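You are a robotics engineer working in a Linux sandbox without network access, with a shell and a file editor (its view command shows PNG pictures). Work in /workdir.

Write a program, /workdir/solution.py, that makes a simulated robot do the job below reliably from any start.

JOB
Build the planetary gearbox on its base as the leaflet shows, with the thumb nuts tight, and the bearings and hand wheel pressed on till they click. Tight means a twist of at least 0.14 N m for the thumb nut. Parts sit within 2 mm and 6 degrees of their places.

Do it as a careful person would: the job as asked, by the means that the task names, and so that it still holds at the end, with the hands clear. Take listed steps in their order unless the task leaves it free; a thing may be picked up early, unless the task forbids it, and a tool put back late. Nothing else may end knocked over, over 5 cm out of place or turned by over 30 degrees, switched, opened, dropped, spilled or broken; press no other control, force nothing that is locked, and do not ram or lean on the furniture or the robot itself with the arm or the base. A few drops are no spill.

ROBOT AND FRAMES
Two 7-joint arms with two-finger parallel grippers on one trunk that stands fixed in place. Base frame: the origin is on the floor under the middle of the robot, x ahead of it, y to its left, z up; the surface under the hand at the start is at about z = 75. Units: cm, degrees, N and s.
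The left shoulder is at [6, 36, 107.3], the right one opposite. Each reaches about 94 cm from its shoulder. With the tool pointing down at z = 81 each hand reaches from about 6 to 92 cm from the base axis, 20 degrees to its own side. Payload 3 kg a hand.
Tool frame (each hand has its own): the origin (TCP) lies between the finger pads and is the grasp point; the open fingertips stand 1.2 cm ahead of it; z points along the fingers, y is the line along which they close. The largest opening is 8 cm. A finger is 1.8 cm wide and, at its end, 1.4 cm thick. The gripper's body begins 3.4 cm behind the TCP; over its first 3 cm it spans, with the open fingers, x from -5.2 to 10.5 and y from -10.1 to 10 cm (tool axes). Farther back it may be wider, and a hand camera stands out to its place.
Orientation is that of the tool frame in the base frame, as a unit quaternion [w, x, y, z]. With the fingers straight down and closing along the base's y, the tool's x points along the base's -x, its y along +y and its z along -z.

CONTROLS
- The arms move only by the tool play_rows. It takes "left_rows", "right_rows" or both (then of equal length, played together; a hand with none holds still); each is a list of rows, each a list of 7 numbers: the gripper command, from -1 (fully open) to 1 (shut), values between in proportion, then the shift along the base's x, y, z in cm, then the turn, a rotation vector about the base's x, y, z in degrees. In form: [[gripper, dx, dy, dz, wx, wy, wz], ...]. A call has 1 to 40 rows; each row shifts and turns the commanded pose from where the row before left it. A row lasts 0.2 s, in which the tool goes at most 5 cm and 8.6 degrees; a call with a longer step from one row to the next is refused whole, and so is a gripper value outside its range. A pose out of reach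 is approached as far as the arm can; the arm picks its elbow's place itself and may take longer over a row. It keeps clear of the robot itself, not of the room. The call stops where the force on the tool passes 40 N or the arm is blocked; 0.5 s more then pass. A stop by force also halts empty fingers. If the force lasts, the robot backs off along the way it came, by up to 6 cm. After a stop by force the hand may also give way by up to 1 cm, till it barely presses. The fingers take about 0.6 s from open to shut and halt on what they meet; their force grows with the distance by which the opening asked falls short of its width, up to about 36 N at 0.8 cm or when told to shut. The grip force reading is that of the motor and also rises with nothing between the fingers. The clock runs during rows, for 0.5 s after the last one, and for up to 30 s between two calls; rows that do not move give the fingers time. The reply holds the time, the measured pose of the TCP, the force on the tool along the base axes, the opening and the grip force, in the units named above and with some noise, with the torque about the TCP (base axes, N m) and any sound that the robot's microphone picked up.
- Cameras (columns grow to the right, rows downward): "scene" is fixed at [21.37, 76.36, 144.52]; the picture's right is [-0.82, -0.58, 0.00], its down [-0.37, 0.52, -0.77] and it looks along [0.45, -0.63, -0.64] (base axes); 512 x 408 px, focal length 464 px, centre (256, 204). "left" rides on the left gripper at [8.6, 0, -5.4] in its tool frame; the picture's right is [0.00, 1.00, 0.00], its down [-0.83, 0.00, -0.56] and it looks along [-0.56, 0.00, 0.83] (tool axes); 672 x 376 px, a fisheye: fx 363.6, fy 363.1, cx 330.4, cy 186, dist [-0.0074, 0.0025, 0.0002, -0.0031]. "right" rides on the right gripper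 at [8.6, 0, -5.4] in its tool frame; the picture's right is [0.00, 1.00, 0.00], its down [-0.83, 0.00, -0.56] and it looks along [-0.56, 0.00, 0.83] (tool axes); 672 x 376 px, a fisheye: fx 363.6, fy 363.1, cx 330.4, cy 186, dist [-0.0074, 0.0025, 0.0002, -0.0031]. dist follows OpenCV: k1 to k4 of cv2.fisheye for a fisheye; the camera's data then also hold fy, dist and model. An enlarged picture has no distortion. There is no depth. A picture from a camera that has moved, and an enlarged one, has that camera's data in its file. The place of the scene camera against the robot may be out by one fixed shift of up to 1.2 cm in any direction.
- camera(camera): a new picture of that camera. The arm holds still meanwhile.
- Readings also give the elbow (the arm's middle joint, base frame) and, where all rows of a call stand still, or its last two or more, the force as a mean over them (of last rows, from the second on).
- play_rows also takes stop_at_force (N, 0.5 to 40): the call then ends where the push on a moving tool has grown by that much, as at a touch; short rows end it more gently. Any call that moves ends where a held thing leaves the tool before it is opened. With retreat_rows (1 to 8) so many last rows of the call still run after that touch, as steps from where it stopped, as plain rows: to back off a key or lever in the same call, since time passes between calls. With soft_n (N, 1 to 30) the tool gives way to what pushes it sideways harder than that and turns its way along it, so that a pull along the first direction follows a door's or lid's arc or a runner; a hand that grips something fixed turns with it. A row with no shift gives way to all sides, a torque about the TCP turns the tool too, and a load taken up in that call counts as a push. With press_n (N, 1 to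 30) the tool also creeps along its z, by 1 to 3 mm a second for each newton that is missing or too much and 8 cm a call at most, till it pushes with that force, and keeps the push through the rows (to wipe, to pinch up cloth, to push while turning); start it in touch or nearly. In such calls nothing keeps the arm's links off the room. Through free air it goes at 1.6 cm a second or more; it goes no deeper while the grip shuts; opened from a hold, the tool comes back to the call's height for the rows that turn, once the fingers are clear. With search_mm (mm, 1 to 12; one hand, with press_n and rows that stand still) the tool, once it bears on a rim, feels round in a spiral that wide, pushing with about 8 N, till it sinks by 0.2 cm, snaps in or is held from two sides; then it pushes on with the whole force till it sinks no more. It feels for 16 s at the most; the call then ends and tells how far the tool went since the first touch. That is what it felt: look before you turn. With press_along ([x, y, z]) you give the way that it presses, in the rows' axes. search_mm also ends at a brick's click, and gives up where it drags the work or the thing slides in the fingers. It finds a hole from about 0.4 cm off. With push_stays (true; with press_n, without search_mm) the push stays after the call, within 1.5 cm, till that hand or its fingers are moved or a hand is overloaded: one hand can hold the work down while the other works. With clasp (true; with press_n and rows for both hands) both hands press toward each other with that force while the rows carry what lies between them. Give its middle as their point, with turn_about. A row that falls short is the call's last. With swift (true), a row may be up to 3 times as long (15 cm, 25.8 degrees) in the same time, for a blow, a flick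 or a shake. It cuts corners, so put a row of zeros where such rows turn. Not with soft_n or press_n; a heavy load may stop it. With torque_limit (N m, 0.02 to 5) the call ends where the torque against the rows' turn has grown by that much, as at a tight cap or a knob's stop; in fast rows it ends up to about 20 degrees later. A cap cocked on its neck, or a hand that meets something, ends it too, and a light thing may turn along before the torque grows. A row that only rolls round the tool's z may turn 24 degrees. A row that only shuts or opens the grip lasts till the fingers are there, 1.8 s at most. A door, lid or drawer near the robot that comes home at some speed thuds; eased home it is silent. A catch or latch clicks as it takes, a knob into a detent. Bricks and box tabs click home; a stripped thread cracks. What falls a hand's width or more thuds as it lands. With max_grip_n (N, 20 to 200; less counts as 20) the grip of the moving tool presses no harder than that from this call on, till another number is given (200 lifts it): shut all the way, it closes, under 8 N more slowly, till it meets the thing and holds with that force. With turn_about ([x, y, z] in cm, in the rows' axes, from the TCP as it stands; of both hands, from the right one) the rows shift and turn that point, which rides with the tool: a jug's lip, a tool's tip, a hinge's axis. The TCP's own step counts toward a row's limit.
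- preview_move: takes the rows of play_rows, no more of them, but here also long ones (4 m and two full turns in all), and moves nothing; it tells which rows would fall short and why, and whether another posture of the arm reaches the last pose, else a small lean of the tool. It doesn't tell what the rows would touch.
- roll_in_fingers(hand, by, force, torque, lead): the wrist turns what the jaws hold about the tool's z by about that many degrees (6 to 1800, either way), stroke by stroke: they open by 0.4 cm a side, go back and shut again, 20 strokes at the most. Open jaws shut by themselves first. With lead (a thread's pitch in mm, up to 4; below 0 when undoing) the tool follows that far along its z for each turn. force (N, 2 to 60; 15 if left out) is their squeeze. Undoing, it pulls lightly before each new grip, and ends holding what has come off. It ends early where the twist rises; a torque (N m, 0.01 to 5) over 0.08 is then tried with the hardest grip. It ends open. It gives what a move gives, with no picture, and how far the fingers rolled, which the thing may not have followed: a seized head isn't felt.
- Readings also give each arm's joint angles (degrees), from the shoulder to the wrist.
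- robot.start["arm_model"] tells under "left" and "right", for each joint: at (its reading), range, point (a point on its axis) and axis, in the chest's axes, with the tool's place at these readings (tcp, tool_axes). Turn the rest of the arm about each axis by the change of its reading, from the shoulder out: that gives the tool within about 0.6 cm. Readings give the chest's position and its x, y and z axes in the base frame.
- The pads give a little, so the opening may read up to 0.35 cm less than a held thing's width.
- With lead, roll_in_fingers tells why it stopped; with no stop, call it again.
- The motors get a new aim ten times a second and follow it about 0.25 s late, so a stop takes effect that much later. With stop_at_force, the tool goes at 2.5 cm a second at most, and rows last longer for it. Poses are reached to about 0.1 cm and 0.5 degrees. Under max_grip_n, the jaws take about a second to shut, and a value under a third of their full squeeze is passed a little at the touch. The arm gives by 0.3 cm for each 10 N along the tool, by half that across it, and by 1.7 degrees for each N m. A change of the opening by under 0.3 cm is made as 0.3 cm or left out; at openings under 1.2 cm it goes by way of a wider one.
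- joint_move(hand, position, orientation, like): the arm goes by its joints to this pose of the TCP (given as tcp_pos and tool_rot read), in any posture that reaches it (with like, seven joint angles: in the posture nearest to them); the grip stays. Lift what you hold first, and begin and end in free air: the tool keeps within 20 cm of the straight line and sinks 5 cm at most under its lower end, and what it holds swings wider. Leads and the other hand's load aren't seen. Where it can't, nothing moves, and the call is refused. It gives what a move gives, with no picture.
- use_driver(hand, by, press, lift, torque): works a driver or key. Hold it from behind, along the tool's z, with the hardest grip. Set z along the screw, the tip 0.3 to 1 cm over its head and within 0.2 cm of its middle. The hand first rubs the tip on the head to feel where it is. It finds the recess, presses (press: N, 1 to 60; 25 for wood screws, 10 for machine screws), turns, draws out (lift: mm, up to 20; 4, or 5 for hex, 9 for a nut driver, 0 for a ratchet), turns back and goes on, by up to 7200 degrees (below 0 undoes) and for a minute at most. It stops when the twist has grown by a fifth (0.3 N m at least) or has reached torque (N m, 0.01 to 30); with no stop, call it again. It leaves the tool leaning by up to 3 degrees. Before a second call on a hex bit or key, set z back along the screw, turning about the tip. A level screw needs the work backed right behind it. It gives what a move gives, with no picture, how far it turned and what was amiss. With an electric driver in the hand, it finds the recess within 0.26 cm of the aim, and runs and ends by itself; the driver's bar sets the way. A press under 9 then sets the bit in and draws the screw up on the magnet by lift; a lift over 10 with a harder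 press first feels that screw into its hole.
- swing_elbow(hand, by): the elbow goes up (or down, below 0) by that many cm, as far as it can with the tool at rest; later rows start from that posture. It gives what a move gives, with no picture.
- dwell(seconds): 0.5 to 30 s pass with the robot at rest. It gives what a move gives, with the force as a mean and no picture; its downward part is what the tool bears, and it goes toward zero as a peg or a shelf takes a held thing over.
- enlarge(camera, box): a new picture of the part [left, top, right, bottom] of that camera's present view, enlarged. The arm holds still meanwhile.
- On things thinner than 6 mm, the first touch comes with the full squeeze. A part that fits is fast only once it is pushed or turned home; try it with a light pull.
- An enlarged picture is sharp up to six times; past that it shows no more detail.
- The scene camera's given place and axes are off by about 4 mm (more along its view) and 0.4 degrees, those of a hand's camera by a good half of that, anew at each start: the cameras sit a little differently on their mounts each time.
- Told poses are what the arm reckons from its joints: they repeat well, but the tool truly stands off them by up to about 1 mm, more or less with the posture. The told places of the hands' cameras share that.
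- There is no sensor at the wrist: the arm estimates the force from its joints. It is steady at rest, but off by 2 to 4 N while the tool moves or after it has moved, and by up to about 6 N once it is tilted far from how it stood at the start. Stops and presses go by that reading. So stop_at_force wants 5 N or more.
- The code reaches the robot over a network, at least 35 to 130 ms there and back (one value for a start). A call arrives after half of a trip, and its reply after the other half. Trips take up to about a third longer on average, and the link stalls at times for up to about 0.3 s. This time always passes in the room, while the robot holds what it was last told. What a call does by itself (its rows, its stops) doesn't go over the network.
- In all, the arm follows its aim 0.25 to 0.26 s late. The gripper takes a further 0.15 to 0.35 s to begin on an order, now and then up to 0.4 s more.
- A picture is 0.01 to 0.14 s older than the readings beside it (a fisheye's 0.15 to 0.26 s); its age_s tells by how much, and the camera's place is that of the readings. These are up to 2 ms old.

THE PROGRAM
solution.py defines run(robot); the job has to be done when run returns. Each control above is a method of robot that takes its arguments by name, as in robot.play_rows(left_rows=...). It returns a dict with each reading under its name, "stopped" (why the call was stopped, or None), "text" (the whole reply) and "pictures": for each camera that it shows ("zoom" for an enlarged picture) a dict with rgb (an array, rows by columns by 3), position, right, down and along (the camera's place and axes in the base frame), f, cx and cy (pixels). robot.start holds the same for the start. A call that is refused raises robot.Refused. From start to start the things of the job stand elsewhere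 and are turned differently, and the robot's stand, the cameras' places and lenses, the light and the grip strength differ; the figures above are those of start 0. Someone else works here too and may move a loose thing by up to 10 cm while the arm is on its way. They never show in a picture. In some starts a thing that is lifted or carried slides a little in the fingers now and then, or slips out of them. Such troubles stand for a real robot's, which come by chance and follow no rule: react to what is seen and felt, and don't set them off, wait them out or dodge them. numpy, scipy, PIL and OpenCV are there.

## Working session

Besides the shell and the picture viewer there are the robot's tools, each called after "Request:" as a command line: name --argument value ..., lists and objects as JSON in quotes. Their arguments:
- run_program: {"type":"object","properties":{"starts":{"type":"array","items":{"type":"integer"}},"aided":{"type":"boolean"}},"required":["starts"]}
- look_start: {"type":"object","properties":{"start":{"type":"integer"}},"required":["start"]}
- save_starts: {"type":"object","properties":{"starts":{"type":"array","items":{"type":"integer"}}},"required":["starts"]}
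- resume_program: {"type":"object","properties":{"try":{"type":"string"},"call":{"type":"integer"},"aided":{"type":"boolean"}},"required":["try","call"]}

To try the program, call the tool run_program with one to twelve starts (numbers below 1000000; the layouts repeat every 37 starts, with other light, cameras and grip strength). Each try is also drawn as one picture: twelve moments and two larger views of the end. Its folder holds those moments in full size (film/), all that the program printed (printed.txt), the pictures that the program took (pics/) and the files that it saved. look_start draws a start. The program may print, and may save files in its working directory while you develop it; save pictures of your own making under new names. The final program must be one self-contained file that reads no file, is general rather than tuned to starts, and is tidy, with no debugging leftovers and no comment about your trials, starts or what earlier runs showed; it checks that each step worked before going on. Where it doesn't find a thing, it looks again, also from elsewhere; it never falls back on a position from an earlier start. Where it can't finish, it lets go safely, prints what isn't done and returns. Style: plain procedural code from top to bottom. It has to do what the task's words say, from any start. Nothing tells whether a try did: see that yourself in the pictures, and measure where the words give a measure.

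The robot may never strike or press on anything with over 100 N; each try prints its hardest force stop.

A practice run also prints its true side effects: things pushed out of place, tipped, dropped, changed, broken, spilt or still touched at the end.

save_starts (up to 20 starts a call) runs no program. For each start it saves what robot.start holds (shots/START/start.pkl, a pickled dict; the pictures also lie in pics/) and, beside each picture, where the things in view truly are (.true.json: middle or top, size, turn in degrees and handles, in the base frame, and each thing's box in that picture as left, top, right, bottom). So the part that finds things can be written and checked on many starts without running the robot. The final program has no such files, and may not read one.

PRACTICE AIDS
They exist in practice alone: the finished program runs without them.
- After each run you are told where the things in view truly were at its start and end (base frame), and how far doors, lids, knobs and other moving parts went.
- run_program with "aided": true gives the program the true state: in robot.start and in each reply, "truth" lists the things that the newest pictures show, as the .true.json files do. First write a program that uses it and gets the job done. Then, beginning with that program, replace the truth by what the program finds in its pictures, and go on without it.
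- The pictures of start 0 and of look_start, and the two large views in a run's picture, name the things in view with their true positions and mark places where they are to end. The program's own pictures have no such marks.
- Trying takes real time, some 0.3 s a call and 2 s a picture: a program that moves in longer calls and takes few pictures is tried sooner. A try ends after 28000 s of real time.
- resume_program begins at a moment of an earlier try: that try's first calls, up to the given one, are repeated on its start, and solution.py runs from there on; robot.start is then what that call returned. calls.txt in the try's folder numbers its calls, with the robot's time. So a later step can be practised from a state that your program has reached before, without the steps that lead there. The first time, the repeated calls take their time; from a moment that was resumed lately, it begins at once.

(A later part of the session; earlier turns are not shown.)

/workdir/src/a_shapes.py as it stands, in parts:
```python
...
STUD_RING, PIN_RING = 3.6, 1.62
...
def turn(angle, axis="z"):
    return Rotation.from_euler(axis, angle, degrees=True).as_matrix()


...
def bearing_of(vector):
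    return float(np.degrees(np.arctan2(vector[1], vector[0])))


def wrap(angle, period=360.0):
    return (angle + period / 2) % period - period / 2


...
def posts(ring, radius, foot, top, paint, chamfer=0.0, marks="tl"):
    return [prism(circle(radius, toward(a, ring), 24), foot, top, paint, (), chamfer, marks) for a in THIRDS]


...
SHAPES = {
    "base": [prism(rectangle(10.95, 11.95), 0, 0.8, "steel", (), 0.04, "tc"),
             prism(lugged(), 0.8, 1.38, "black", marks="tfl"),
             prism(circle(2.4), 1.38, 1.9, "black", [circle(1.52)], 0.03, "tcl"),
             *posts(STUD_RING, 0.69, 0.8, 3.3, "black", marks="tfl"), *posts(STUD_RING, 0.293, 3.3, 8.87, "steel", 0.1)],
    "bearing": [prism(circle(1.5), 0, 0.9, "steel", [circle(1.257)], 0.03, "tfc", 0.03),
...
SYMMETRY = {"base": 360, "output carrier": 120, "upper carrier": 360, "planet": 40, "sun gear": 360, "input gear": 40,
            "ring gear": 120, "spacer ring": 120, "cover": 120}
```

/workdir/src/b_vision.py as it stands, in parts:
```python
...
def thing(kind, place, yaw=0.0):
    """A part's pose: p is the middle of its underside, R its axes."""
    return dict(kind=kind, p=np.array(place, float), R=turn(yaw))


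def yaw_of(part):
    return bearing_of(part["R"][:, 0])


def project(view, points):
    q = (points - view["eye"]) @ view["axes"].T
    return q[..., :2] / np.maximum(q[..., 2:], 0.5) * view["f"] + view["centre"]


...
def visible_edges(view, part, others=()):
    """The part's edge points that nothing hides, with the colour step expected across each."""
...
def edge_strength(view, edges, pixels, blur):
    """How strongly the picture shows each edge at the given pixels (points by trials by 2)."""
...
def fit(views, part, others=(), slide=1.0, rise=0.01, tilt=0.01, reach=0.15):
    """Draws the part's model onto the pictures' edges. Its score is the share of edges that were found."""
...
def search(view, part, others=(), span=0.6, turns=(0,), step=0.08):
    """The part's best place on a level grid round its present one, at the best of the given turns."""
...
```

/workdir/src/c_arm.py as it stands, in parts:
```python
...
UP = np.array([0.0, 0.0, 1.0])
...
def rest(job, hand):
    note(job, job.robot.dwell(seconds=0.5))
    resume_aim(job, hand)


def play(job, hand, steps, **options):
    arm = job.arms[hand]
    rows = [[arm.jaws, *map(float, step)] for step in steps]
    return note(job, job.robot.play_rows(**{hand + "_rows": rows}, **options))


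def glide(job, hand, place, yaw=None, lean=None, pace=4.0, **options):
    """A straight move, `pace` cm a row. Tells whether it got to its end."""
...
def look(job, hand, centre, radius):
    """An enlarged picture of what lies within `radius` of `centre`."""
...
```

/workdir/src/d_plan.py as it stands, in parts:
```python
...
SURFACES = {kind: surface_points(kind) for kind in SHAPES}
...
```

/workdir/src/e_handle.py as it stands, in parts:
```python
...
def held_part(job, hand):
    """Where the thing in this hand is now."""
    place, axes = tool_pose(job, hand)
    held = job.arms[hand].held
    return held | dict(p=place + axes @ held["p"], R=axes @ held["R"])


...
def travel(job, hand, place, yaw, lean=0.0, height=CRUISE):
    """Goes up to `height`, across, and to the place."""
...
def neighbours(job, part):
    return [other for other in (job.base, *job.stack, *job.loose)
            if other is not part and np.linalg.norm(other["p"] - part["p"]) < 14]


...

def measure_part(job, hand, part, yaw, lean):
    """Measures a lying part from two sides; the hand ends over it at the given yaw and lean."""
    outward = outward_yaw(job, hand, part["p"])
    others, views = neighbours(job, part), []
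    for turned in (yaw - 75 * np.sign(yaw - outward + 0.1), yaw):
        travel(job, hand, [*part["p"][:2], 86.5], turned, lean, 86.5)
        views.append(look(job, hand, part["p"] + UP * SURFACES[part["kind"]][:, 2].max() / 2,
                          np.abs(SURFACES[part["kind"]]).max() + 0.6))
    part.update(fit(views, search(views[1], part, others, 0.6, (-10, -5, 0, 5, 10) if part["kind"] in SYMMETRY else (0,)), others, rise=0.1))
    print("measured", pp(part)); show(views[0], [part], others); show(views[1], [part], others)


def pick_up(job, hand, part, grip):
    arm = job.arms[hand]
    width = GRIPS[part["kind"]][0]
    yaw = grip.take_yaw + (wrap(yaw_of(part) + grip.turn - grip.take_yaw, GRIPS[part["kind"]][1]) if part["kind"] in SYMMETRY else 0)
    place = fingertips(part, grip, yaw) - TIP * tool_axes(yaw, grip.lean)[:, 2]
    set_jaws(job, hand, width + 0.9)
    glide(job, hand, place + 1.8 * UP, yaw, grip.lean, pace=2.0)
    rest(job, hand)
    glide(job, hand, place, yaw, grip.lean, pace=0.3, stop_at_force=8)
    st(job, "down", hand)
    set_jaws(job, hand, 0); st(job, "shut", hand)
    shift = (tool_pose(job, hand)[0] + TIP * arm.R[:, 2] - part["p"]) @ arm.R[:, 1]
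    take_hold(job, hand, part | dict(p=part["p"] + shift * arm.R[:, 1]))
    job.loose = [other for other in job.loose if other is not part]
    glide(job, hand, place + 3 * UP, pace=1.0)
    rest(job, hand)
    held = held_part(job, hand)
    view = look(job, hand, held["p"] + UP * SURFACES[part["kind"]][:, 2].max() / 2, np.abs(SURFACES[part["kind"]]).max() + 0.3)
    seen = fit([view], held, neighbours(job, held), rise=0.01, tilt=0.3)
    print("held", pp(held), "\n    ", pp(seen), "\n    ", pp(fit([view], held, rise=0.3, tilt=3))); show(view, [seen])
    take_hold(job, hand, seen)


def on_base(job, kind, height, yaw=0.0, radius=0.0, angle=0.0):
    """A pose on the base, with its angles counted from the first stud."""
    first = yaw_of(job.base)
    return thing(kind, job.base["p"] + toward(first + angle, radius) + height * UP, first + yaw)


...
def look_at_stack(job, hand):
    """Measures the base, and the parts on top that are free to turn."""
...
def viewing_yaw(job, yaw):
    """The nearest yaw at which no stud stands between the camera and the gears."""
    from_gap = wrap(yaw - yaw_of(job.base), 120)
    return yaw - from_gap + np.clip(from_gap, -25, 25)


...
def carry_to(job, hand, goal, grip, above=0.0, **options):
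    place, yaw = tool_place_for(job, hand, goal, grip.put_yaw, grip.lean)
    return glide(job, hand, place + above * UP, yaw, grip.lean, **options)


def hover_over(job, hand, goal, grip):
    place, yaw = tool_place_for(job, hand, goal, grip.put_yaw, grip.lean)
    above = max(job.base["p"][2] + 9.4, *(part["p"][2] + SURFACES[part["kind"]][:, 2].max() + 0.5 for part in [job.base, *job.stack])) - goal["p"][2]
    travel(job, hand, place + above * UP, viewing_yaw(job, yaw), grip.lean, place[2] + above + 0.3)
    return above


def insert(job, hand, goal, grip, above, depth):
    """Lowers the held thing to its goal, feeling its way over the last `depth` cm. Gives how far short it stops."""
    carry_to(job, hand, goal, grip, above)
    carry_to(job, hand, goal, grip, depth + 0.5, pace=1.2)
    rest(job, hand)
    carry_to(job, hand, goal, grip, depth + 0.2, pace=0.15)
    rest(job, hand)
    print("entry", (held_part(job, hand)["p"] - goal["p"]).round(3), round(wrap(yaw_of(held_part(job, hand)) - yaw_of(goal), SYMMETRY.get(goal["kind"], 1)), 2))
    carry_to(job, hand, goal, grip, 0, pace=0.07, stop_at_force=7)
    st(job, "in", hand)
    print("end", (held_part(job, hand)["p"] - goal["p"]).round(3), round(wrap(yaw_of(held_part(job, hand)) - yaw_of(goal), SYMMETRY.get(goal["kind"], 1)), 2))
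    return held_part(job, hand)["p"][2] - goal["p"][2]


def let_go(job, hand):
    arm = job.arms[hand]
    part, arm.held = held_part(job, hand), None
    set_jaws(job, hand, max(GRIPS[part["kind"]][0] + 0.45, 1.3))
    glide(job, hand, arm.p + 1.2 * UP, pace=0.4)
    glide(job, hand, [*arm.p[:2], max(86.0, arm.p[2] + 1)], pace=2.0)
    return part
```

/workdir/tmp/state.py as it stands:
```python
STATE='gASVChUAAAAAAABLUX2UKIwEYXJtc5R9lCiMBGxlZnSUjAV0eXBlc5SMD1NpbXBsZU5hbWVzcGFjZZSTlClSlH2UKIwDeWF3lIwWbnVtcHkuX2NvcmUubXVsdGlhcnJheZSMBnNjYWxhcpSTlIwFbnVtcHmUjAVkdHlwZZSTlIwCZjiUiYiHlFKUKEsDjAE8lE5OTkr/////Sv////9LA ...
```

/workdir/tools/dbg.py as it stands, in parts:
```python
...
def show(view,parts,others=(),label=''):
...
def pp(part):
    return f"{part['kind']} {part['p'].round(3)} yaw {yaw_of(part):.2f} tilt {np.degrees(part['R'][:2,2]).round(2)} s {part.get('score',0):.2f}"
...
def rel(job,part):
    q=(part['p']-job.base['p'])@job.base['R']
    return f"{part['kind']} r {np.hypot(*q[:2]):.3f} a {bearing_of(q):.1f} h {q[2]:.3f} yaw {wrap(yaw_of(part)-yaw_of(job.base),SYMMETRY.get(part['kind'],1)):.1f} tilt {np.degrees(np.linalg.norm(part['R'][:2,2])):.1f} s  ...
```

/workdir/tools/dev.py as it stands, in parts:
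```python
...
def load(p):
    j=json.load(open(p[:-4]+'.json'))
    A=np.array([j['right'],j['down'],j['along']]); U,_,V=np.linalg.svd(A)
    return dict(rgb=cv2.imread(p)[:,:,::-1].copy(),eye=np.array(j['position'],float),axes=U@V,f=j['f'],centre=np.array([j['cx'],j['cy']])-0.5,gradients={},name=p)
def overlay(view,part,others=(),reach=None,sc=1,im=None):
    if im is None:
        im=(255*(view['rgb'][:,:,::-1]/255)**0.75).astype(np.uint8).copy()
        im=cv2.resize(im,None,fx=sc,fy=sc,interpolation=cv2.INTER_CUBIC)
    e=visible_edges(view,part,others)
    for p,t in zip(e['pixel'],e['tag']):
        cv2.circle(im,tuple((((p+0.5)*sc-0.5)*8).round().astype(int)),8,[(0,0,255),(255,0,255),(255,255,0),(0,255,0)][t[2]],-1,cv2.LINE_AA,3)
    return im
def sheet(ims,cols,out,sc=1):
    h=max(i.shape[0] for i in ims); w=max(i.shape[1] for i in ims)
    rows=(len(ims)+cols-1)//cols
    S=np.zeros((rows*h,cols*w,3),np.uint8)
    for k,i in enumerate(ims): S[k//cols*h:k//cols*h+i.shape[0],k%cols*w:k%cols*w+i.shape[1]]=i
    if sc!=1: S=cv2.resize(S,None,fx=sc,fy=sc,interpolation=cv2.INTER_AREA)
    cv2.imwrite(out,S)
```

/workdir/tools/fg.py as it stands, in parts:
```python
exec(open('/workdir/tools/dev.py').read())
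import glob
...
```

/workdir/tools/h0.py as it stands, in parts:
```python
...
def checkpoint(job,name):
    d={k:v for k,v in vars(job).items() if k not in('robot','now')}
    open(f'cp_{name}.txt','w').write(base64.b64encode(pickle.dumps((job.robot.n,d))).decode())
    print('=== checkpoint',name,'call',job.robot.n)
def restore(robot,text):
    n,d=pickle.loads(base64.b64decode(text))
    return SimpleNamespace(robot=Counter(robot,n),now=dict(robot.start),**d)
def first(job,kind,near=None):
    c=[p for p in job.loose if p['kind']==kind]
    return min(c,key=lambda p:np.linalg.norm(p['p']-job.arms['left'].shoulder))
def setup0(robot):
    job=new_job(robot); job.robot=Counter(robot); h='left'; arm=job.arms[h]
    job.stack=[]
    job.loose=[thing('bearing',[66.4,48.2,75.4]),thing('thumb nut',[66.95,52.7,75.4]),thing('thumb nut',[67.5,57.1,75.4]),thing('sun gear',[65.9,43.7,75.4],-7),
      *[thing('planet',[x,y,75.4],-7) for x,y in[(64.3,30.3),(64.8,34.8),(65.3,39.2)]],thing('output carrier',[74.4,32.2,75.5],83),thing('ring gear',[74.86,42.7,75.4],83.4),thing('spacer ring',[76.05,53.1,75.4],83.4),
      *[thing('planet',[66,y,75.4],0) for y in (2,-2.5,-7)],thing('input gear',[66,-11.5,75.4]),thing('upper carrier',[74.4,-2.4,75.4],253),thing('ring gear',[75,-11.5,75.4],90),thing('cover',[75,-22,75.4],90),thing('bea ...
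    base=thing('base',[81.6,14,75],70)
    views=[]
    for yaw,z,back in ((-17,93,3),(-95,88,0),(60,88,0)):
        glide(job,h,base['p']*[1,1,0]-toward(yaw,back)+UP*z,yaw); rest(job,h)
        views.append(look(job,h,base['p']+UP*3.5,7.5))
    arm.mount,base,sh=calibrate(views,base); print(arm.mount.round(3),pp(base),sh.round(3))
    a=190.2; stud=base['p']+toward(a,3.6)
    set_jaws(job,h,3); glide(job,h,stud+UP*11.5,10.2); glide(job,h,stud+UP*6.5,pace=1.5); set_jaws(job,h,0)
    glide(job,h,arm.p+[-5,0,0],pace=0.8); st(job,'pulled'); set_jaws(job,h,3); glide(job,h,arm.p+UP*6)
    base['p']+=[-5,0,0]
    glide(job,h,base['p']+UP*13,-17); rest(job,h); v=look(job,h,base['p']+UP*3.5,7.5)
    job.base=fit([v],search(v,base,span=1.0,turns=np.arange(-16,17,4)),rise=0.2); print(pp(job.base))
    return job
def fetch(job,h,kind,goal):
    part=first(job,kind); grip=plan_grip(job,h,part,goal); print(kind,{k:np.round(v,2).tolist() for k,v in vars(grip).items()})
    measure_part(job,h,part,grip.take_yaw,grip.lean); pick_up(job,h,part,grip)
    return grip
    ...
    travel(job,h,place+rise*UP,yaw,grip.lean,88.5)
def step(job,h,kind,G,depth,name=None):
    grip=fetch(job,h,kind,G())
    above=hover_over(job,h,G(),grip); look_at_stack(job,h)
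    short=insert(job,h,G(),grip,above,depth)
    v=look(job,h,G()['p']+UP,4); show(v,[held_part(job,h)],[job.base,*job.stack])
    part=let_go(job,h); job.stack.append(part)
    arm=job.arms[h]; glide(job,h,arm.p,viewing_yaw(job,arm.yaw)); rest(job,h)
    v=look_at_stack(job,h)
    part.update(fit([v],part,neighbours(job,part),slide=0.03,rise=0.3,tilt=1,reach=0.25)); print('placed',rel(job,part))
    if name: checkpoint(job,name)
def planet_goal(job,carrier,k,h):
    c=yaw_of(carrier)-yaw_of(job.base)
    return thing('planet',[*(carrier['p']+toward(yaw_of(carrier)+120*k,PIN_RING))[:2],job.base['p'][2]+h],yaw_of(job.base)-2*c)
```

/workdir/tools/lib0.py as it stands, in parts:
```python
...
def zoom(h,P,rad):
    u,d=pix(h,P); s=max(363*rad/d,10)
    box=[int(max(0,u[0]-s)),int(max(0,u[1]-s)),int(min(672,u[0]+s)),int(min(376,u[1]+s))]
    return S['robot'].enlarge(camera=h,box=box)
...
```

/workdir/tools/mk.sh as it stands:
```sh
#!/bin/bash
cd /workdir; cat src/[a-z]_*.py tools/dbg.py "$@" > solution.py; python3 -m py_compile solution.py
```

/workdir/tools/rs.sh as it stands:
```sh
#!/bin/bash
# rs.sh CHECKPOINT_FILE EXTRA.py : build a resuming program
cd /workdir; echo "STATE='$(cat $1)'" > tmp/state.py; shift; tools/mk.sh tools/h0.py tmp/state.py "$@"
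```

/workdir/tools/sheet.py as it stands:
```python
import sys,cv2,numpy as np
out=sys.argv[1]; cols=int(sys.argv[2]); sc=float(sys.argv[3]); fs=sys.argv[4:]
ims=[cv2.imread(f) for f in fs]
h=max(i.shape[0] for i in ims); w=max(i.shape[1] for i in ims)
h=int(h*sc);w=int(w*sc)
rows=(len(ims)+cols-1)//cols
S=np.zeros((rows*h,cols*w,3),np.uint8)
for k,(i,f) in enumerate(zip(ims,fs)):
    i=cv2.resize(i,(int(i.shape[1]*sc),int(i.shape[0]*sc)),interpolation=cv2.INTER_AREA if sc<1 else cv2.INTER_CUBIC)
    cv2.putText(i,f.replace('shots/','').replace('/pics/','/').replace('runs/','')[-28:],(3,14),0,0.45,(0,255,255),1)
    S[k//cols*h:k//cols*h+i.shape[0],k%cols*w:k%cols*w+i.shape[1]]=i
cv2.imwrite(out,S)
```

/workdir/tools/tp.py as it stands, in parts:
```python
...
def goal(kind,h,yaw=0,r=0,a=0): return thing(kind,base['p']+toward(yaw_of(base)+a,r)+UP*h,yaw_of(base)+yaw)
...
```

```bash
cd /workdir; head -52 runs/011_start0/printed.txt; python3 tools/sheet.py tmp/s.png 4 0.6 runs/011_start0/dbg_00[3-6].jpg runs/011_start0/dbg_009.jpg runs/011_start0/dbg_01[0-2].jpg runs/011_start0/dbg_01[6-8].jpg runs/011_start0/dbg_024.jpg
```

```text
output carrier {'turn': 55, 'offset': 0.45, 'height': 1.1, 'lean': 4, 'cost': 0.11, 'put_yaw': 1.24, 'take_yaw': 18.0, 'rooms': [9.0, 0.33]}
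measured output carrier [74.43  32.212 75.416] yaw 93.87 tilt [-0. -0.] s 0.65
down: p [73.92 32.03 77.71] err [-0.04  0.08 -0.  ] rot [-0.02  0.21 -0.01] F [-0.6, 0.6, 0.7] M [-0.02, -0.1, 0.13] w 5.37 g 0.1 t 136.7 None
shut: p [73.93 32.   77.7 ] err [-0.03  0.05 -0.01] rot [-0.02  0.21 -0.01] F [-2.0, -0.1, 0.0] M [0.05, -0.14, -0.01] w 4.39 g 35.6 t 138.8 None
held output carrier [74.373 32.281 78.426] yaw 93.87 tilt [-0. -0.] s 0.65 
     output carrier [74.348 32.262 78.428] yaw 94.61 tilt [-0.09 -0.06] s 0.54 
     output carrier [74.325 32.252 78.442] yaw 94.46 tilt [ 0.05 -0.15] s 0.53
base base [76.93  13.491 74.97 ] yaw 61.12 tilt [-0.  0.] s 0.85 [0.011 0.004 0.002]
entry [-0.007 -0.046  0.989] 0.1
in: p [76.4  13.49 79.34] err [0. 0. 0.] rot [0. 0. 0.] F [-2.2, 0.4, 0.9] M [-0.1, -0.05, 0.03] w 4.39 g 35.7 t 161.6 None
end [-0.017 -0.006  0.689] 0.1
base base [76.951 13.501 74.992] yaw 61.13 tilt [-0.01 -0.  ] s 0.79 [0.02  0.01  0.022]
    output carrier r 0.016 a 179.8 h 2.088 yaw 7.6 tilt 0.2 s 0.14 was output carrier r 0.018 a 136.8 h 2.089 yaw 5.1 tilt 0.2 s 0.54
placed output carrier r 0.016 a 70.1 h 1.767 yaw 6.7 tilt 0.3 s 0.35
=== checkpoint carrier call 115
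planet {'turn': 10, 'offset': 0.15, 'height': 0.55, 'lean': 4, 'cost': 0.22, 'put_yaw': 57.8, 'take_yaw': 3.0, 'rooms': [0.69, 0.13]}
measured planet [64.35  30.366 75.415] yaw -22.79 tilt [-0.  0.] s 0.99
down: p [64.11 30.44 77.18] err [-0.01  0.02  0.02] rot [ 0.08 -0.16  0.16] F [-0.3, 0.6, 2.6] M [-0.13, 0.18, -0.07] w 2.79 g 0.0 t 186.9 None
shut: p [64.11 30.44 77.18] err [-0.01  0.02  0.02] rot [ 0.08 -0.16  0.16] F [0.1, 0.7, 2.4] M [-0.13, 0.17, -0.07] w 1.73 g 36.0 t 188.5 None
held planet [64.334 30.375 78.395] yaw -22.79 tilt [-0.  0.] s 0.99 
     planet [64.285 30.431 78.394] yaw -22.68 tilt [ 0.01 -0.02] s 0.83 
     planet [64.335 30.422 78.362] yaw -22.68 tilt [ 0.11 -0.19] s 0.80
base base [76.863 13.496 75.007] yaw 61.17 tilt [-0.01 -0.  ] s 0.79 [-0.087 -0.004  0.014]
    output carrier r 0.020 a 57.1 h 1.765 yaw 8.7 tilt 0.3 s 0.38 was output carrier r 0.016 a 70.1 h 1.767 yaw 6.7 tilt 0.3 s 0.35
entry [-0.01   0.035  1.308] -0.07
in: p [77.34 14.9  81.18] err [0. 0. 0.] rot [0. 0. 0.] F [-1.4, -0.5, 0.7] M [-0.05, -0.04, 0.14] w 1.73 g 36.2 t 209.8 None
end [0.01  0.045 1.088] -0.07
base base [76.893 13.484 75.012] yaw 61.18 tilt [-0. -0.] s 0.76 [ 0.03  -0.012  0.005]
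    output carrier r 0.144 a 174.7 h 1.761 yaw 17.0 tilt 0.3 s 0.40 was output carrier r 0.020 a 57.1 h 1.765 yaw 8.7 tilt 0.3 s 0.38
    planet r 1.700 a 10.3 h 4.408 yaw -14.2 tilt 0.1 s 0.14 was planet r 1.680 a 9.4 h 4.408 yaw -17.4 tilt 0.1 s 0.83
placed planet r 1.681 a 9.5 h 4.439 yaw -16.3 tilt 0.1 s 0.13
=== checkpoint planet0 call 148
planet {'turn': 10, 'offset': 0.0, 'height': 0.55, 'lean': -4, 'cost': 0.21, 'put_yaw': -2.78, 'take_yaw': 3.0, 'rooms': [0.59, 0.09]}
measured planet [64.903 34.897 75.349] yaw 0.10 tilt [-0. -0.] s 0.98
down: p [65.05 34.9  77.09] err [ 0.06 -0.01 -0.01] rot [ 0.22  0.16 -0.  ] F [2.1, 0.5, -0.2] M [-0.06, 0.33, 0.09] w 2.72 g 0.1 t 236.4 None
shut: p [65.05 34.9  77.09] err [ 0.06 -0.01 -0.01] rot [ 0.11  0.15 -0.  ] F [2.1, 0.6, -0.2] M [-0.07, 0.33, 0.09] w 1.77 g 35.4 t 238.0 None
held planet [64.877 34.845 78.349] yaw 0.10 tilt [-0. -0.] s 0.98 
     planet [64.921 34.895 78.35 ] yaw 0.09 tilt [0.01 0.01] s 0.86 
     planet [64.857 34.884 78.406] yaw 0.21 tilt [-0.01 -0.03] s 0.90
base base [76.949 13.492 75.001] yaw 61.14 tilt [-0. -0.] s 0.75 [ 0.056  0.007 -0.01 ]
    output carrier r 0.147 a 166.3 h 1.760 yaw 13.5 tilt 0.3 s 0.27 was output carrier r 0.144 a 174.7 h 1.761 yaw 17.0 tilt 0.3 s 0.40
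    planet r 1.692 a 8.7 h 4.440 yaw -18.7 tilt 0.1 s 0.13 was planet r 1.681 a 9.5 h 4.439 yaw -16.3 tilt 0.1 s 0.13
entry [ 0.047 -0.027  1.268] 0.05
in: p [75.46 12.83 80.01] err [ 0.04  0.   -0.05] rot [-0.08  0.13  0.28] F [0.1, 0.4, 0.5] M [-0.08, 0.11, 0.04] w 1.77 g 35.6 t 261.0 None
end [ 0.04  -0.    -0.051] 0.28
base base [76.923 13.491 74.99 ] yaw 61.16 tilt [-0. -0.] s 0.76 [-0.026 -0.001 -0.011]
    output carrier r 0.198 a 174.5 h 1.760 yaw 11.2 tilt 0.3 s 0.15 was output carrier r 0.144 a 174.7 h 1.761 yaw 17.0 tilt 0.3 s 0.40
    planet r 1.691 a 9.7 h 4.439 yaw -15.5 tilt 0.1 s 0.14 was planet r 1.681 a 9.5 h 4.439 yaw -16.3 tilt 0.1 s 0.13
    planet r 1.622 a 140.5 h 3.270 yaw 5.3 tilt 0.2 s 0.89 was planet r 1.698 a 140.4 h 3.269 yaw 6.3 tilt 0.2 s 0.86
placed planet r 1.620 a 140.5 h 3.269 yaw 5.3 tilt 0.1 s 0.89
=== checkpoint planet1 call 181
planet {'turn': 30, 'offset': -0.3, 'height': 0.55, 'lean': 8, 'cost': 0.29, 'put_yaw': -62.8, 'take_yaw': 23.0, 'rooms': [0.56, 0.08]}
```

View /workdir/tmp/s.png

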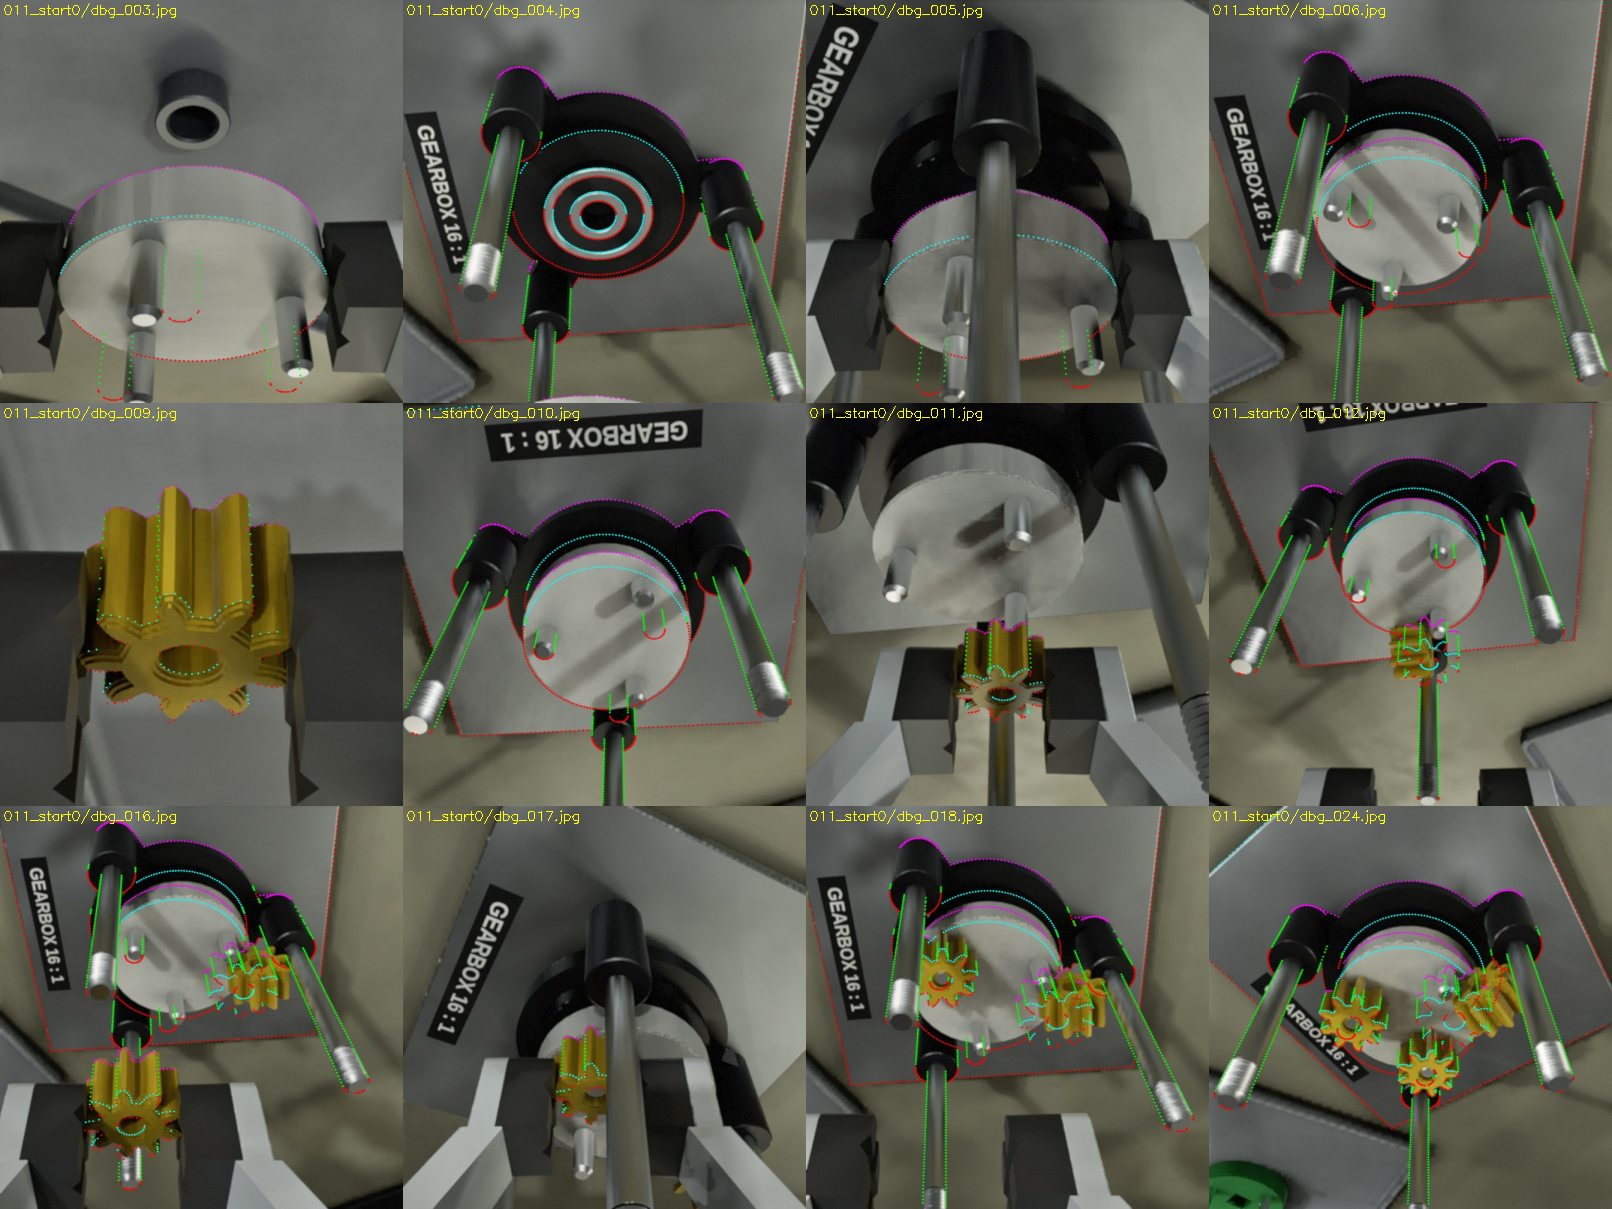

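```bash
cd /workdir; sed -i "s/\[74.4,32.2,75.5\],83)/[74.4,32.2,75.4],-7)/; s/75.4\],83.4)/75.4],-6.6)/g; s/75.4\],253)/75.4],163)/; s/\[75,-11.5,75.4\],90)/[75,-11.5,75.4],0)/; s/\[75,-22,75.4\],90)/[75,-22,75.4],0)/" tools/h0.py
cat >> tools/dev.py <<'E'
def loadm(p,mount):
    v=load(p); mount=np.array(mount); A=v['axes']
    return v|dict(eye=v['eye']+mount[:3]@A,axes=A@Rotation.from_rotvec(mount[3:]@A,degrees=True).as_matrix().T)
E
cat > tools/t1.py <<'E'
exec(open('/workdir/tools/dev.py').read())
fs=sorted(glob.glob('runs/011_start0/pics/*zoom.png')); print(len(fs))
M=[0.137,-0.228,-0.169,-0.061,-0.098,0.039]
base=thing('base',[76.92,13.495,74.99],61.15)
SHAPES['pins']=posts(PIN_RING,0.25,1.89,2.98,'steel',0.08,'tlf')
fs=fs[-24:]
for i,p in [(0,[74.43,32.21,75.41]),(1,[74.43,32.21,75.41]),(5,[76.93,13.5,76.45]),(9,[76.9,13.5,76.45]),(11,[76.9,13.5,76.45]),(15,[76.93,13.5,76.45])]:
    v=loadm(fs[i],M); out=[]
    for yaw in range(0,120,3):
        t=thing('pins',p,yaw); e=visible_edges(v,t,[base] if i>2 else [])
        sh=np.array([(x,y,0) for x in(-.05,0,.05) for y in(-.05,0,.05)])
        st=edge_strength(v,e,project(v,e['points'][:,None]+sh),1.5)
        out.append((np.tanh(np.maximum(st,0)/0.3)).mean(0).max())
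    out=np.array(out); k=out.argmax(); far=np.abs(wrap((np.arange(40)-k)*3,120))>7
    print(i,3*k,out[k].round(2),out[far].max().round(2),(out*100).astype(int))
E
python3 tools/t1.py
```

```text
25
0 114 0.45 0.16 [15 12 10  8 11  7  8  9  9  8  9  7  4  3  2  3  3  3  3  2  2  3  2  3
  3  2  2  3  3  4  7 14 15 15 13 14 21 32 45 25]
1 114 0.46 0.21 [21 17 17 15 14 10  9  7  7  6  6  5  4  4  4  5  6  6  7  7  7  7  5  4
  6  7  6  6  7  8 11 11 13 16 19 20 25 38 46 29]
5 72 0.28 0.22 [ 7  9 11 11  9  9  9 10 15 17 15 13 11 11 13 15 13 14 17 18 17 19 20 21
 27 26 27 22 21 16 18 17 12 11 10  7  7  8  8  8]
9 78 0.32 0.31 [ 8  7  8  7  7  8  5  3  3  3  4  5  8  7  6  5  5  6 11 14 13 13 11 19
 24 29 32 24 18 24 30 30 22 18 17 15 16 11 11 11]
11 84 0.46 0.32 [ 6  6  8  7  9 10 11 10  8  8 10 12 14 15 13 13 11 13 15 20 20 27 25 24
 26 31 30 38 46 35 25 23 19 15 15 13 10 10 10  7]
15 84 0.52 0.27 [ 9 11 10  9  8 10 13 18 19 16 13 11 10 13 15 16 14 16 19 22 23 22 17 20
 23 27 29 37 52 36 23 18 12 12 13 12  9  9  8  7]
```

```bash
cd /workdir; cat > tools/t1.py <<'E'
exec(open('/workdir/tools/dev.py').read())
fs=sorted(glob.glob('runs/011_start0/pics/*zoom.png'))[-24:]
M=[0.137,-0.228,-0.169,-0.061,-0.098,0.039]
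base=thing('base',[76.92,13.495,74.99],61.15)
ims=[]
for i,p,yaw in [(0,[74.43,32.21,75.41],114),(1,[74.43,32.21,75.41],114),(2,[74.35,32.26,78.43],114),(5,[76.93,13.5,76.45],84),(9,[76.9,13.5,76.45],84),(15,[76.93,13.5,76.45],84)]:
    v=loadm(fs[i],M); o=[]
    if i>2: b=fit([v],base,[thing('output carrier',p,yaw)],rise=0.1); o=[b]; p=b['p']+UP*1.45 if 0 else b['p']+[0,0,1.45]
    c=fit([v],thing('output carrier',p,yaw),o,slide=0.02 if i>2 else 1,rise=0.2); print(c['p'].round(3),(c['p']-o[0]['p']).round(3) if o else '',yaw_of(c),c['score'])
    im=overlay(v,c,o,sc=2 if i>2 else 1)
    if i>2:
        u=(project(v,c['p']+[0,0,2])*2).astype(int); im=im[max(0,u[1]-336):u[1]+336,max(0,u[0]-336):u[0]+336]
    ims.append(im)
sheet(ims,3,'tmp/s.png',0.8)
E
python3 tools/t1.py
```

```text
[74.442 32.202 75.397]  113.27538464578939 0.9037531713605986
[74.419 32.212 75.424]  113.27258587375141 0.9126268048544635
[74.336 32.259 78.434]  113.34551869128657 0.8858540216286009
[76.95  13.5   76.527] [ 0.000e+00 -1.000e-03  1.533e+00] 82.63160130768797 0.11555932428483191
[76.872 13.484 76.467] [ 0.01  -0.012  1.461] 88.57667763202699 0.23018419313932517
[76.945 13.507 76.457] [-0.002  0.016  1.455] 83.8519277524152 0.8254087061548815
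```

View /workdir/tmp/s.png

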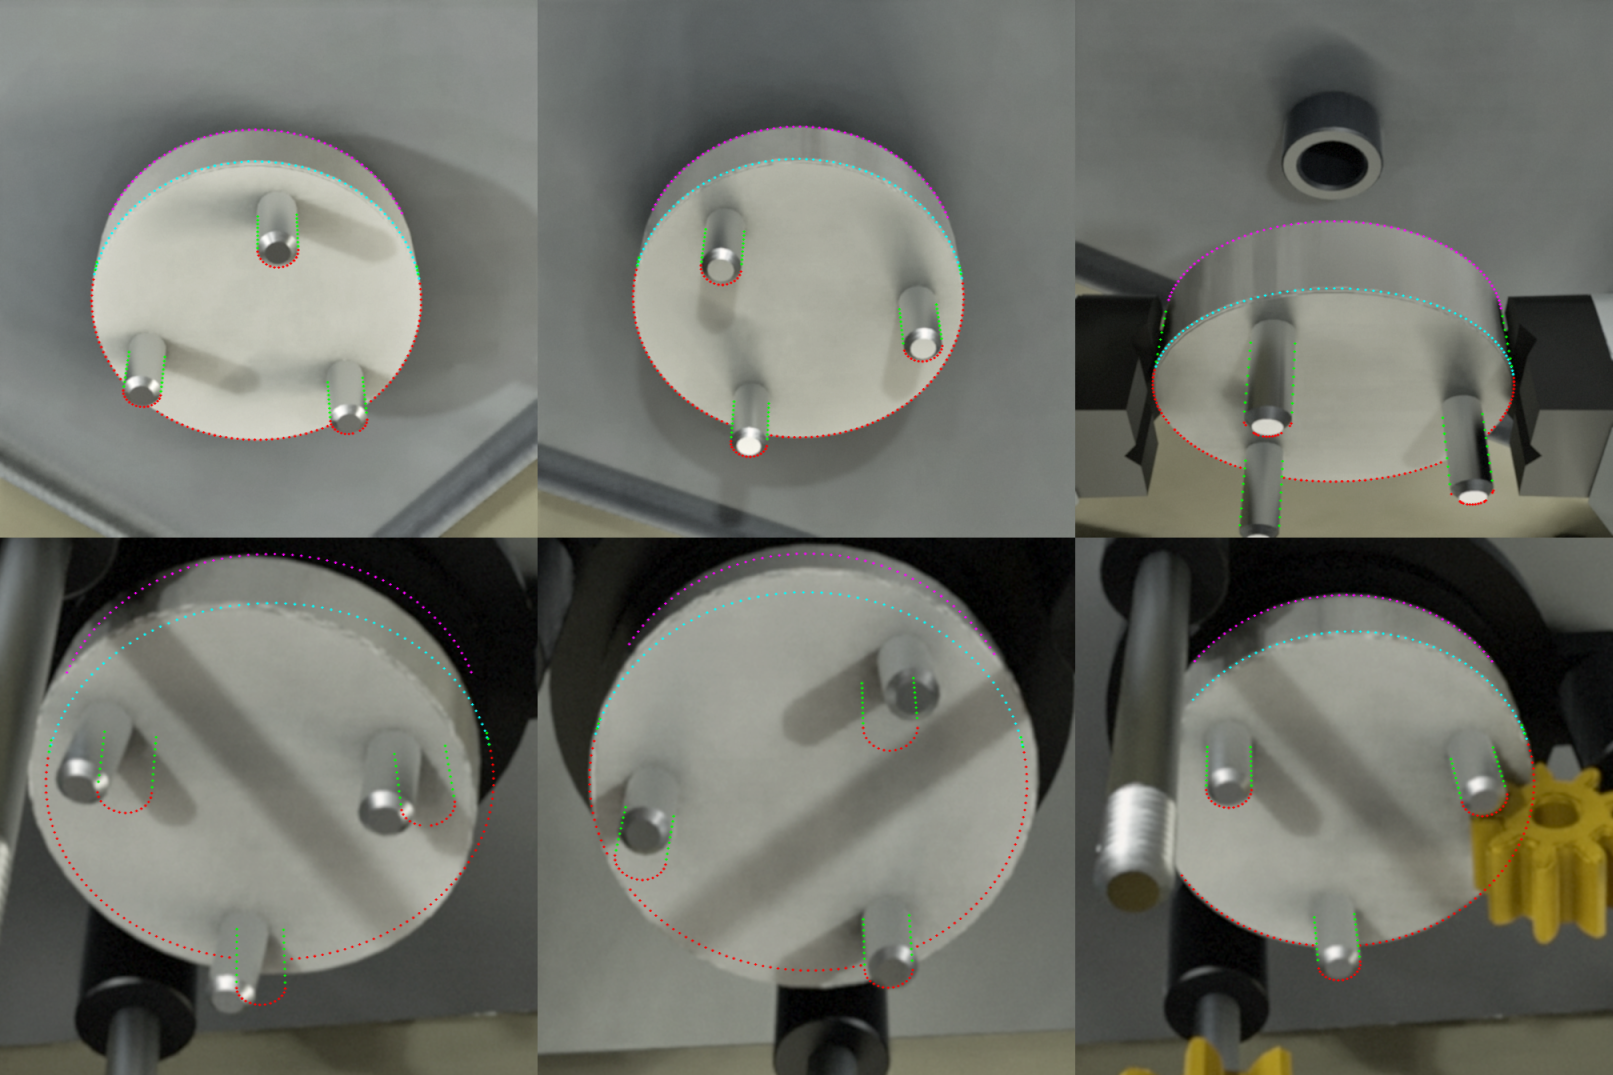

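```bash
cd /workdir; python3 - <<'E'
s=open('src/e_handle.py').read()
a=s.index('def measure_part'); b=s.index('def pick_up')
s=s[:a]+'''def middle_of(part):
    return part["p"] + part["R"][:, 2] * SURFACES[part["kind"]][:, 2].max() / 2


def radius_of(part):
    return float(np.linalg.norm((SURFACES[part["kind"]] @ part["R"].T + part["p"]) - middle_of(part), axis=1).max())


def measure_part(job, hand, part, yaw, lean):
    """Measures a lying part from above it."""
    others = neighbours(job, part)
    travel(job, hand, [*part["p"][:2], 86.5], yaw, lean, 86.5)
    view = look(job, hand, middle_of(part), radius_of(part) + 0.7)
    part.update(fit([view], search(view, part, others, 0.6, (-10, -5, 0, 5, 10) if part["kind"] in SYMMETRY else (0,)), others, rise=0.03))
    print("measured", pp(part)); show(view, [part], others)


'''+s[b:]
s=s.replace('''    view = look(job, hand, held["p"] + UP * SURFACES[part["kind"]][:, 2].max() / 2, np.abs(SURFACES[part["kind"]]).max() + 0.3)
    seen = fit([view], held, neighbours(job, held), rise=0.01, tilt=0.3)
    print("held", pp(held), "\\n    ", pp(seen), "\\n    ", pp(fit([view], held, rise=0.3, tilt=3))); show(view, [seen])''','''    view = look(job, hand, middle_of(held), radius_of(held) + 0.2)
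    seen = fit([view], held, neighbours(job, held), rise=0.1, tilt=1.0)
    print("held", pp(seen), ((seen["p"] - held["p"]) @ arm.R).round(3), round(yaw_of(seen) - yaw_of(held), 2)); show(view, [seen])''')
a=s.index('def insert'); b=s.index('def let_go')
s=s[:a]+'''def miss(job, hand, goal):
    return held_part(job, hand)["p"] - goal["p"]


def approach(job, hand, goal, grip, above):
    """Brings the held thing to rest right over its goal."""
    for _ in range(3):
        carry_to(job, hand, goal, grip, above + 0.15, pace=1.2)
        carry_to(job, hand, goal, grip, above, pace=0.08)
        rest(job, hand)
        print("approach", miss(job, hand, goal).round(3))
        if np.linalg.norm(miss(job, hand, goal)[:2]) < 0.03:
            break


def wiggle(job, hand, radius, twist):
    """A small circle of the tool, with a twist to and fro."""
    phase = np.linspace(0, 4 * np.pi, 25)
    swell = np.minimum(1, np.minimum(phase, phase[::-1]) / 1.5)[:, None]
    path = swell * np.column_stack([radius * np.cos(phase), radius * np.sin(phase), np.zeros((25, 3)), twist * np.sin(1.5 * phase)])
    play(job, hand, np.diff(path, axis=0))


def insert(job, hand, goal, grip, twist):
    """Lowers the held thing to its goal and works it in where it sticks. Tells whether it got there."""
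    arm = job.arms[hand]
    for radius in (0.08, 0.14, 0.2, None):
        free = carry_to(job, hand, goal, grip, 0, pace=0.08 if miss(job, hand, goal)[2] < 2 else 0.16, stop_at_force=14)
        st(job, "in", hand)
        short = miss(job, hand, goal)[2]
        print("end", miss(job, hand, goal).round(3), free)
        if short < 0.15 or radius is None:
            return short < 0.15
        carry_to(job, hand, goal, grip, max(short - 0.4, 0), pace=0.15)
        wiggle(job, hand, radius, twist); st(job, "wiggled", hand)


'''+s[b:]
open('src/e_handle.py','w').write(s)
s=open('tools/h0.py').read()
a=s.index('def step('); b=s.index('def planet_goal')
s=s[:a]+'''def step(job,h,kind,G,depth,name=None,twist=3):
    grip=fetch(job,h,kind,G())
    above=hover_over(job,h,G(),grip); look_at_stack(job,h)
    carry_to(job,h,G(),grip,above); carry_to(job,h,G(),grip,depth+0.6,pace=1.2); rest(job,h); look_at_stack(job,h)
    approach(job,h,G(),grip,depth+0.2)
    ok=insert(job,h,G(),grip,twist)
    if not ok:
        v=look(job,h,G()['p']+UP,4); show(v,[held_part(job,h)],[job.base,*job.stack]); checkpoint(job,'fail'); raise SystemExit('not in')
    part=let_go(job,h); job.stack.append(part)
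    arm=job.arms[h]; glide(job,h,arm.p,viewing_yaw(job,arm.yaw)); rest(job,h)
    v=look_at_stack(job,h)
    part.update(fit([v],part,neighbours(job,part),slide=0.03,rise=0.3,tilt=1,reach=0.25)); print('placed',rel(job,part))
    if name: checkpoint(job,name)
'''+s[b:]+'''def sun_goal(job,planets,h,kind):
    want=[2*bearing_of(p['p']-job.base['p'])-yaw_of(p) for p in planets]
    yaw=np.degrees(np.angle(np.exp(1j*np.radians(want)*9).sum()))/9
    print('sun phases',[round(wrap(w-yaw,40),1) for w in want])
    yaw=min(yaw+40*np.arange(9),key=lambda y:abs(wrap(y-yaw_of(job.base),30)))
    return thing(kind,job.base['p']+h*UP,yaw)
'''
open('tools/h0.py','w').write(s)
E
cat > tools/e7.py <<'E'
def run(robot):
    job=restore(robot,STATE); h='left'; arm=job.arms[h]
    first(job,'output carrier')['p'][2]=75.4
    for p in job.loose:
        if p['kind'] in('output carrier','ring gear','spacer ring','upper carrier','cover'): p['R']=turn(-90)@p['R']
    glide(job,h,[*arm.p[:2],87])
    step(job,h,'output carrier',lambda:on_base(job,'output carrier',1.46,5),0.85,'carrier')
    c=job.stack[-1]
    for k in range(3):
        step(job,h,'planet',lambda:planet_goal(job,c,k,3.36),1.1,f'planet{k}')
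    planets=job.stack[-3:]
    step(job,h,'ring gear',lambda:on_base(job,'ring gear',3.32),5.6,'ring',0.5)
    step(job,h,'sun gear',lambda:sun_goal(job,planets,3.36,'sun gear'),1.2,'sun',6)
E
tools/rs.sh runs/010_start0/cp_bearing.txt tools/e7.py
```

```text
(no output)
```

Request:
resume_program --try "runs/010_start0" --call 81

```text
start 0: the program ran to its end; ended at 457 s after 214 calls; force stops 0; side effects: none; picture: runs/012_start0/film.png
truly, at the start (base frame, cm): gearbox base middle [81.6, 14.0, 79.4], turned -20.0 degrees; output carrier middle [74.4, 32.2, 76.9], turned -97.0 degrees; upper carrier middle [74.4, -2.4, 76.4], turned 73.0 degrees; planet gear middle [65.3, 39.2, 76.0], turned -97.0 degrees; planet gear middle [64.8, 34.8, 76.0], turned -80.0 degrees; planet gear middle [64.3, 30.3, 76.0], turned -63.0 degrees; ring gear middle [75.4, 42.6, 76.0], turned -97.0 degrees; planet gear middle [66.0, 2.0, 76.0], turned -90.0 degrees; planet gear middle [66.0, -2.5, 76.0], turned -73.0 degrees; planet gear middle [66.0, -7.0, 76.0], turned -56.0 degrees; ring gear middle [75.7, -11.5, 76.0], turned -90.0 degrees; sun gear middle [65.8, 43.7, 76.5], turned -97.0 degrees; input gear middle [66.0, -11.5, 77.5], turned -90.0 degrees; spacer ring middle [76.6, 53.1, 76.0], turned -97.0 degrees; gearbox cover middle [75.7, -22.0, 75.9], turned -90.0 degrees; large bearing middle [66.4, 48.2, 75.8], turned -97.0 degrees
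truly, at the end (base frame, cm): gearbox base middle [76.8, 13.5, 79.4], turned -29.0 degrees; output carrier middle [76.8, 13.5, 78.0], turned -139.0 degrees; upper carrier middle [74.4, -2.4, 76.4], turned 73.0 degrees; planet gear middle [75.2, 13.1, 78.9], turned -80.0 degrees; planet gear middle [77.4, 15.0, 78.9], turned -35.0 degrees; planet gear middle [77.9, 12.2, 78.9], turned -119.0 degrees; ring gear middle [77.2, 12.9, 79.0], turned -149.0 degrees; planet gear middle [66.0, 2.0, 76.0], turned -90.0 degrees; planet gear middle [66.0, -2.5, 76.0], turned -73.0 degrees; planet gear middle [66.0, -7.0, 76.0], turned -56.0 degrees; ring gear middle [75.7, -11.5, 76.0], turned -90.0 degrees; sun gear middle [76.9, 13.4, 79.4], turned -140.0 degrees; input gear middle [66.0, -11.5, 77.5], turned -90.0 degrees; spacer ring middle [76.6, 53.1, 76.0], turned -97.0 degrees; gearbox cover middle [75.7, -22.0, 75.9], turned -90.0 degrees; large bearing middle [76.8, 13.5, 76.9], turned -127.0 degrees
015]
    output carrier r 0.076 a 74.8 h 1.467 yaw 10.9 tilt 0.2 s 0.84 was output carrier r 0.071 a 80.8 h 1.467 yaw 6.1 tilt 0.2 s 0.89
    planet r 1.570 a -111.8 h 3.339 yaw -15.0 tilt 0.1 s 0.54 was planet r 1.582 a -112.6 h 3.340 yaw -14.5 tilt 0.1 s 0.91
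    planet r 1.605 a 9.7 h 3.305 yaw -19.1 tilt 0.2 s 0.94 was planet r 1.594 a 9.1 h 3.304 yaw -19.6 tilt 0.2 s 0.90
    planet r 1.616 a 127.1 h 3.355 yaw -17.7 tilt 0.4 s 0.73 was planet r 1.631 a 128.2 h 3.356 yaw -17.5 tilt 0.4 s 0.83
sun phases [np.float64(-2.5), np.float64(4.7), np.float64(-1.8)]
approach [0.047 0.016 1.378]
approach [-0.026 -0.056  1.408]
approach [0.044 0.008 1.366]
sun phases [np.float64(-2.5), np.float64(4.7), np.float64(-1.8)]
in: p [77.1  13.26 82.07] err [0. 0. 0.] rot [0. 0. 0.] F [1.0, -1.9, 3.6] M [0.11, 0.07, 0.05] w 0.78 g 36.1 t 421.7 None
end [-0.028  0.025  1.086] False
wiggled: p [77.25 13.2  82.04] err [ 0.11 -0.03  0.37] rot [-0.1   0.05  0.09] F [-0.7, 0.7, 8.3] M [-0.04, 0.11, -0.05] w 0.78 g 36.3 t 428.3 None
in: p [77.27 13.23 81.99] err [ 0.13 -0.    1.01] rot [-0.25 -0.26  0.09] F [-1.7, 2.0, 20.3] M [-0.07, 0.17, -0.07] w 0.78 g 36.4 t 430.7 None
end [ 0.143 -0.017  1.004] True
wiggled: p [77.25 13.17 81.99] err [ 0.11 -0.06  0.4 ] rot [-0.05 -0.1   0.24] F [1.9, 0.2, 9.8] M [-0.04, 0.19, 0.15] w 0.78 g 36.3 t 437.8 None
in: p [77.21 13.23 81.98] err [0. 0. 0.] rot [0. 0. 0.] F [0.7, 1.3, 5.0] M [-0.24, -0.01, 0.07] w 0.78 g 35.2 t 441.7 None
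end [ 0.057 -0.01   0.997] False
wiggled: p [77.16 13.22 81.5 ] err [ 0.02 -0.01 -0.08] rot [ 0.26  0.01 -0.01] F [-0.7, -1.5, 0.1] M [0.08, -0.08, -0.02] w 0.78 g 35.7 t 448.3 None
in: p [77.12 13.2  80.97] err [-0.02 -0.03 -0.01] rot [ 0.26  0.01 -0.01] F [0.9, -0.8, 0.7] M [0.15, 0.13, 0.01] w 0.78 g 35.9 t 450.5 None
end [-0.019 -0.023 -0.012] True
base base [76.913 13.513 74.984] yaw 61.02 tilt [-0.  0.] s 0.82 [-0.005 -0.018 -0.007]
    planet r 1.621 a -110.4 h 3.341 yaw 19.4 tilt 0.1 s 0.96 was planet r 1.570 a -111.8 h 3.339 yaw -15.0 tilt 0.1 s 0.54
    planet r 1.604 a 8.6 h 3.306 yaw -16.4 tilt 0.2 s 0.84 was planet r 1.605 a 9.7 h 3.305 yaw -19.1 tilt 0.2 s 0.94
    planet r 1.621 a 129.7 h 3.358 yaw 19.0 tilt 0.4 s 0.79 was planet r 1.616 a 127.1 h 3.355 yaw -17.7 tilt 0.4 s 0.73
    sun gear r 0.087 a -81.6 h 3.351 yaw -121.0 tilt 0.3 s 0.71 was sun gear r 0.030 a 169.6 h 3.348 yaw -116.2 tilt 0.3 s 0.44
placed sun gear r 0.084 a -81.4 h 3.363 yaw -121.0 tilt 0.2 s 0.71
=== checkpoint sun call 295
```

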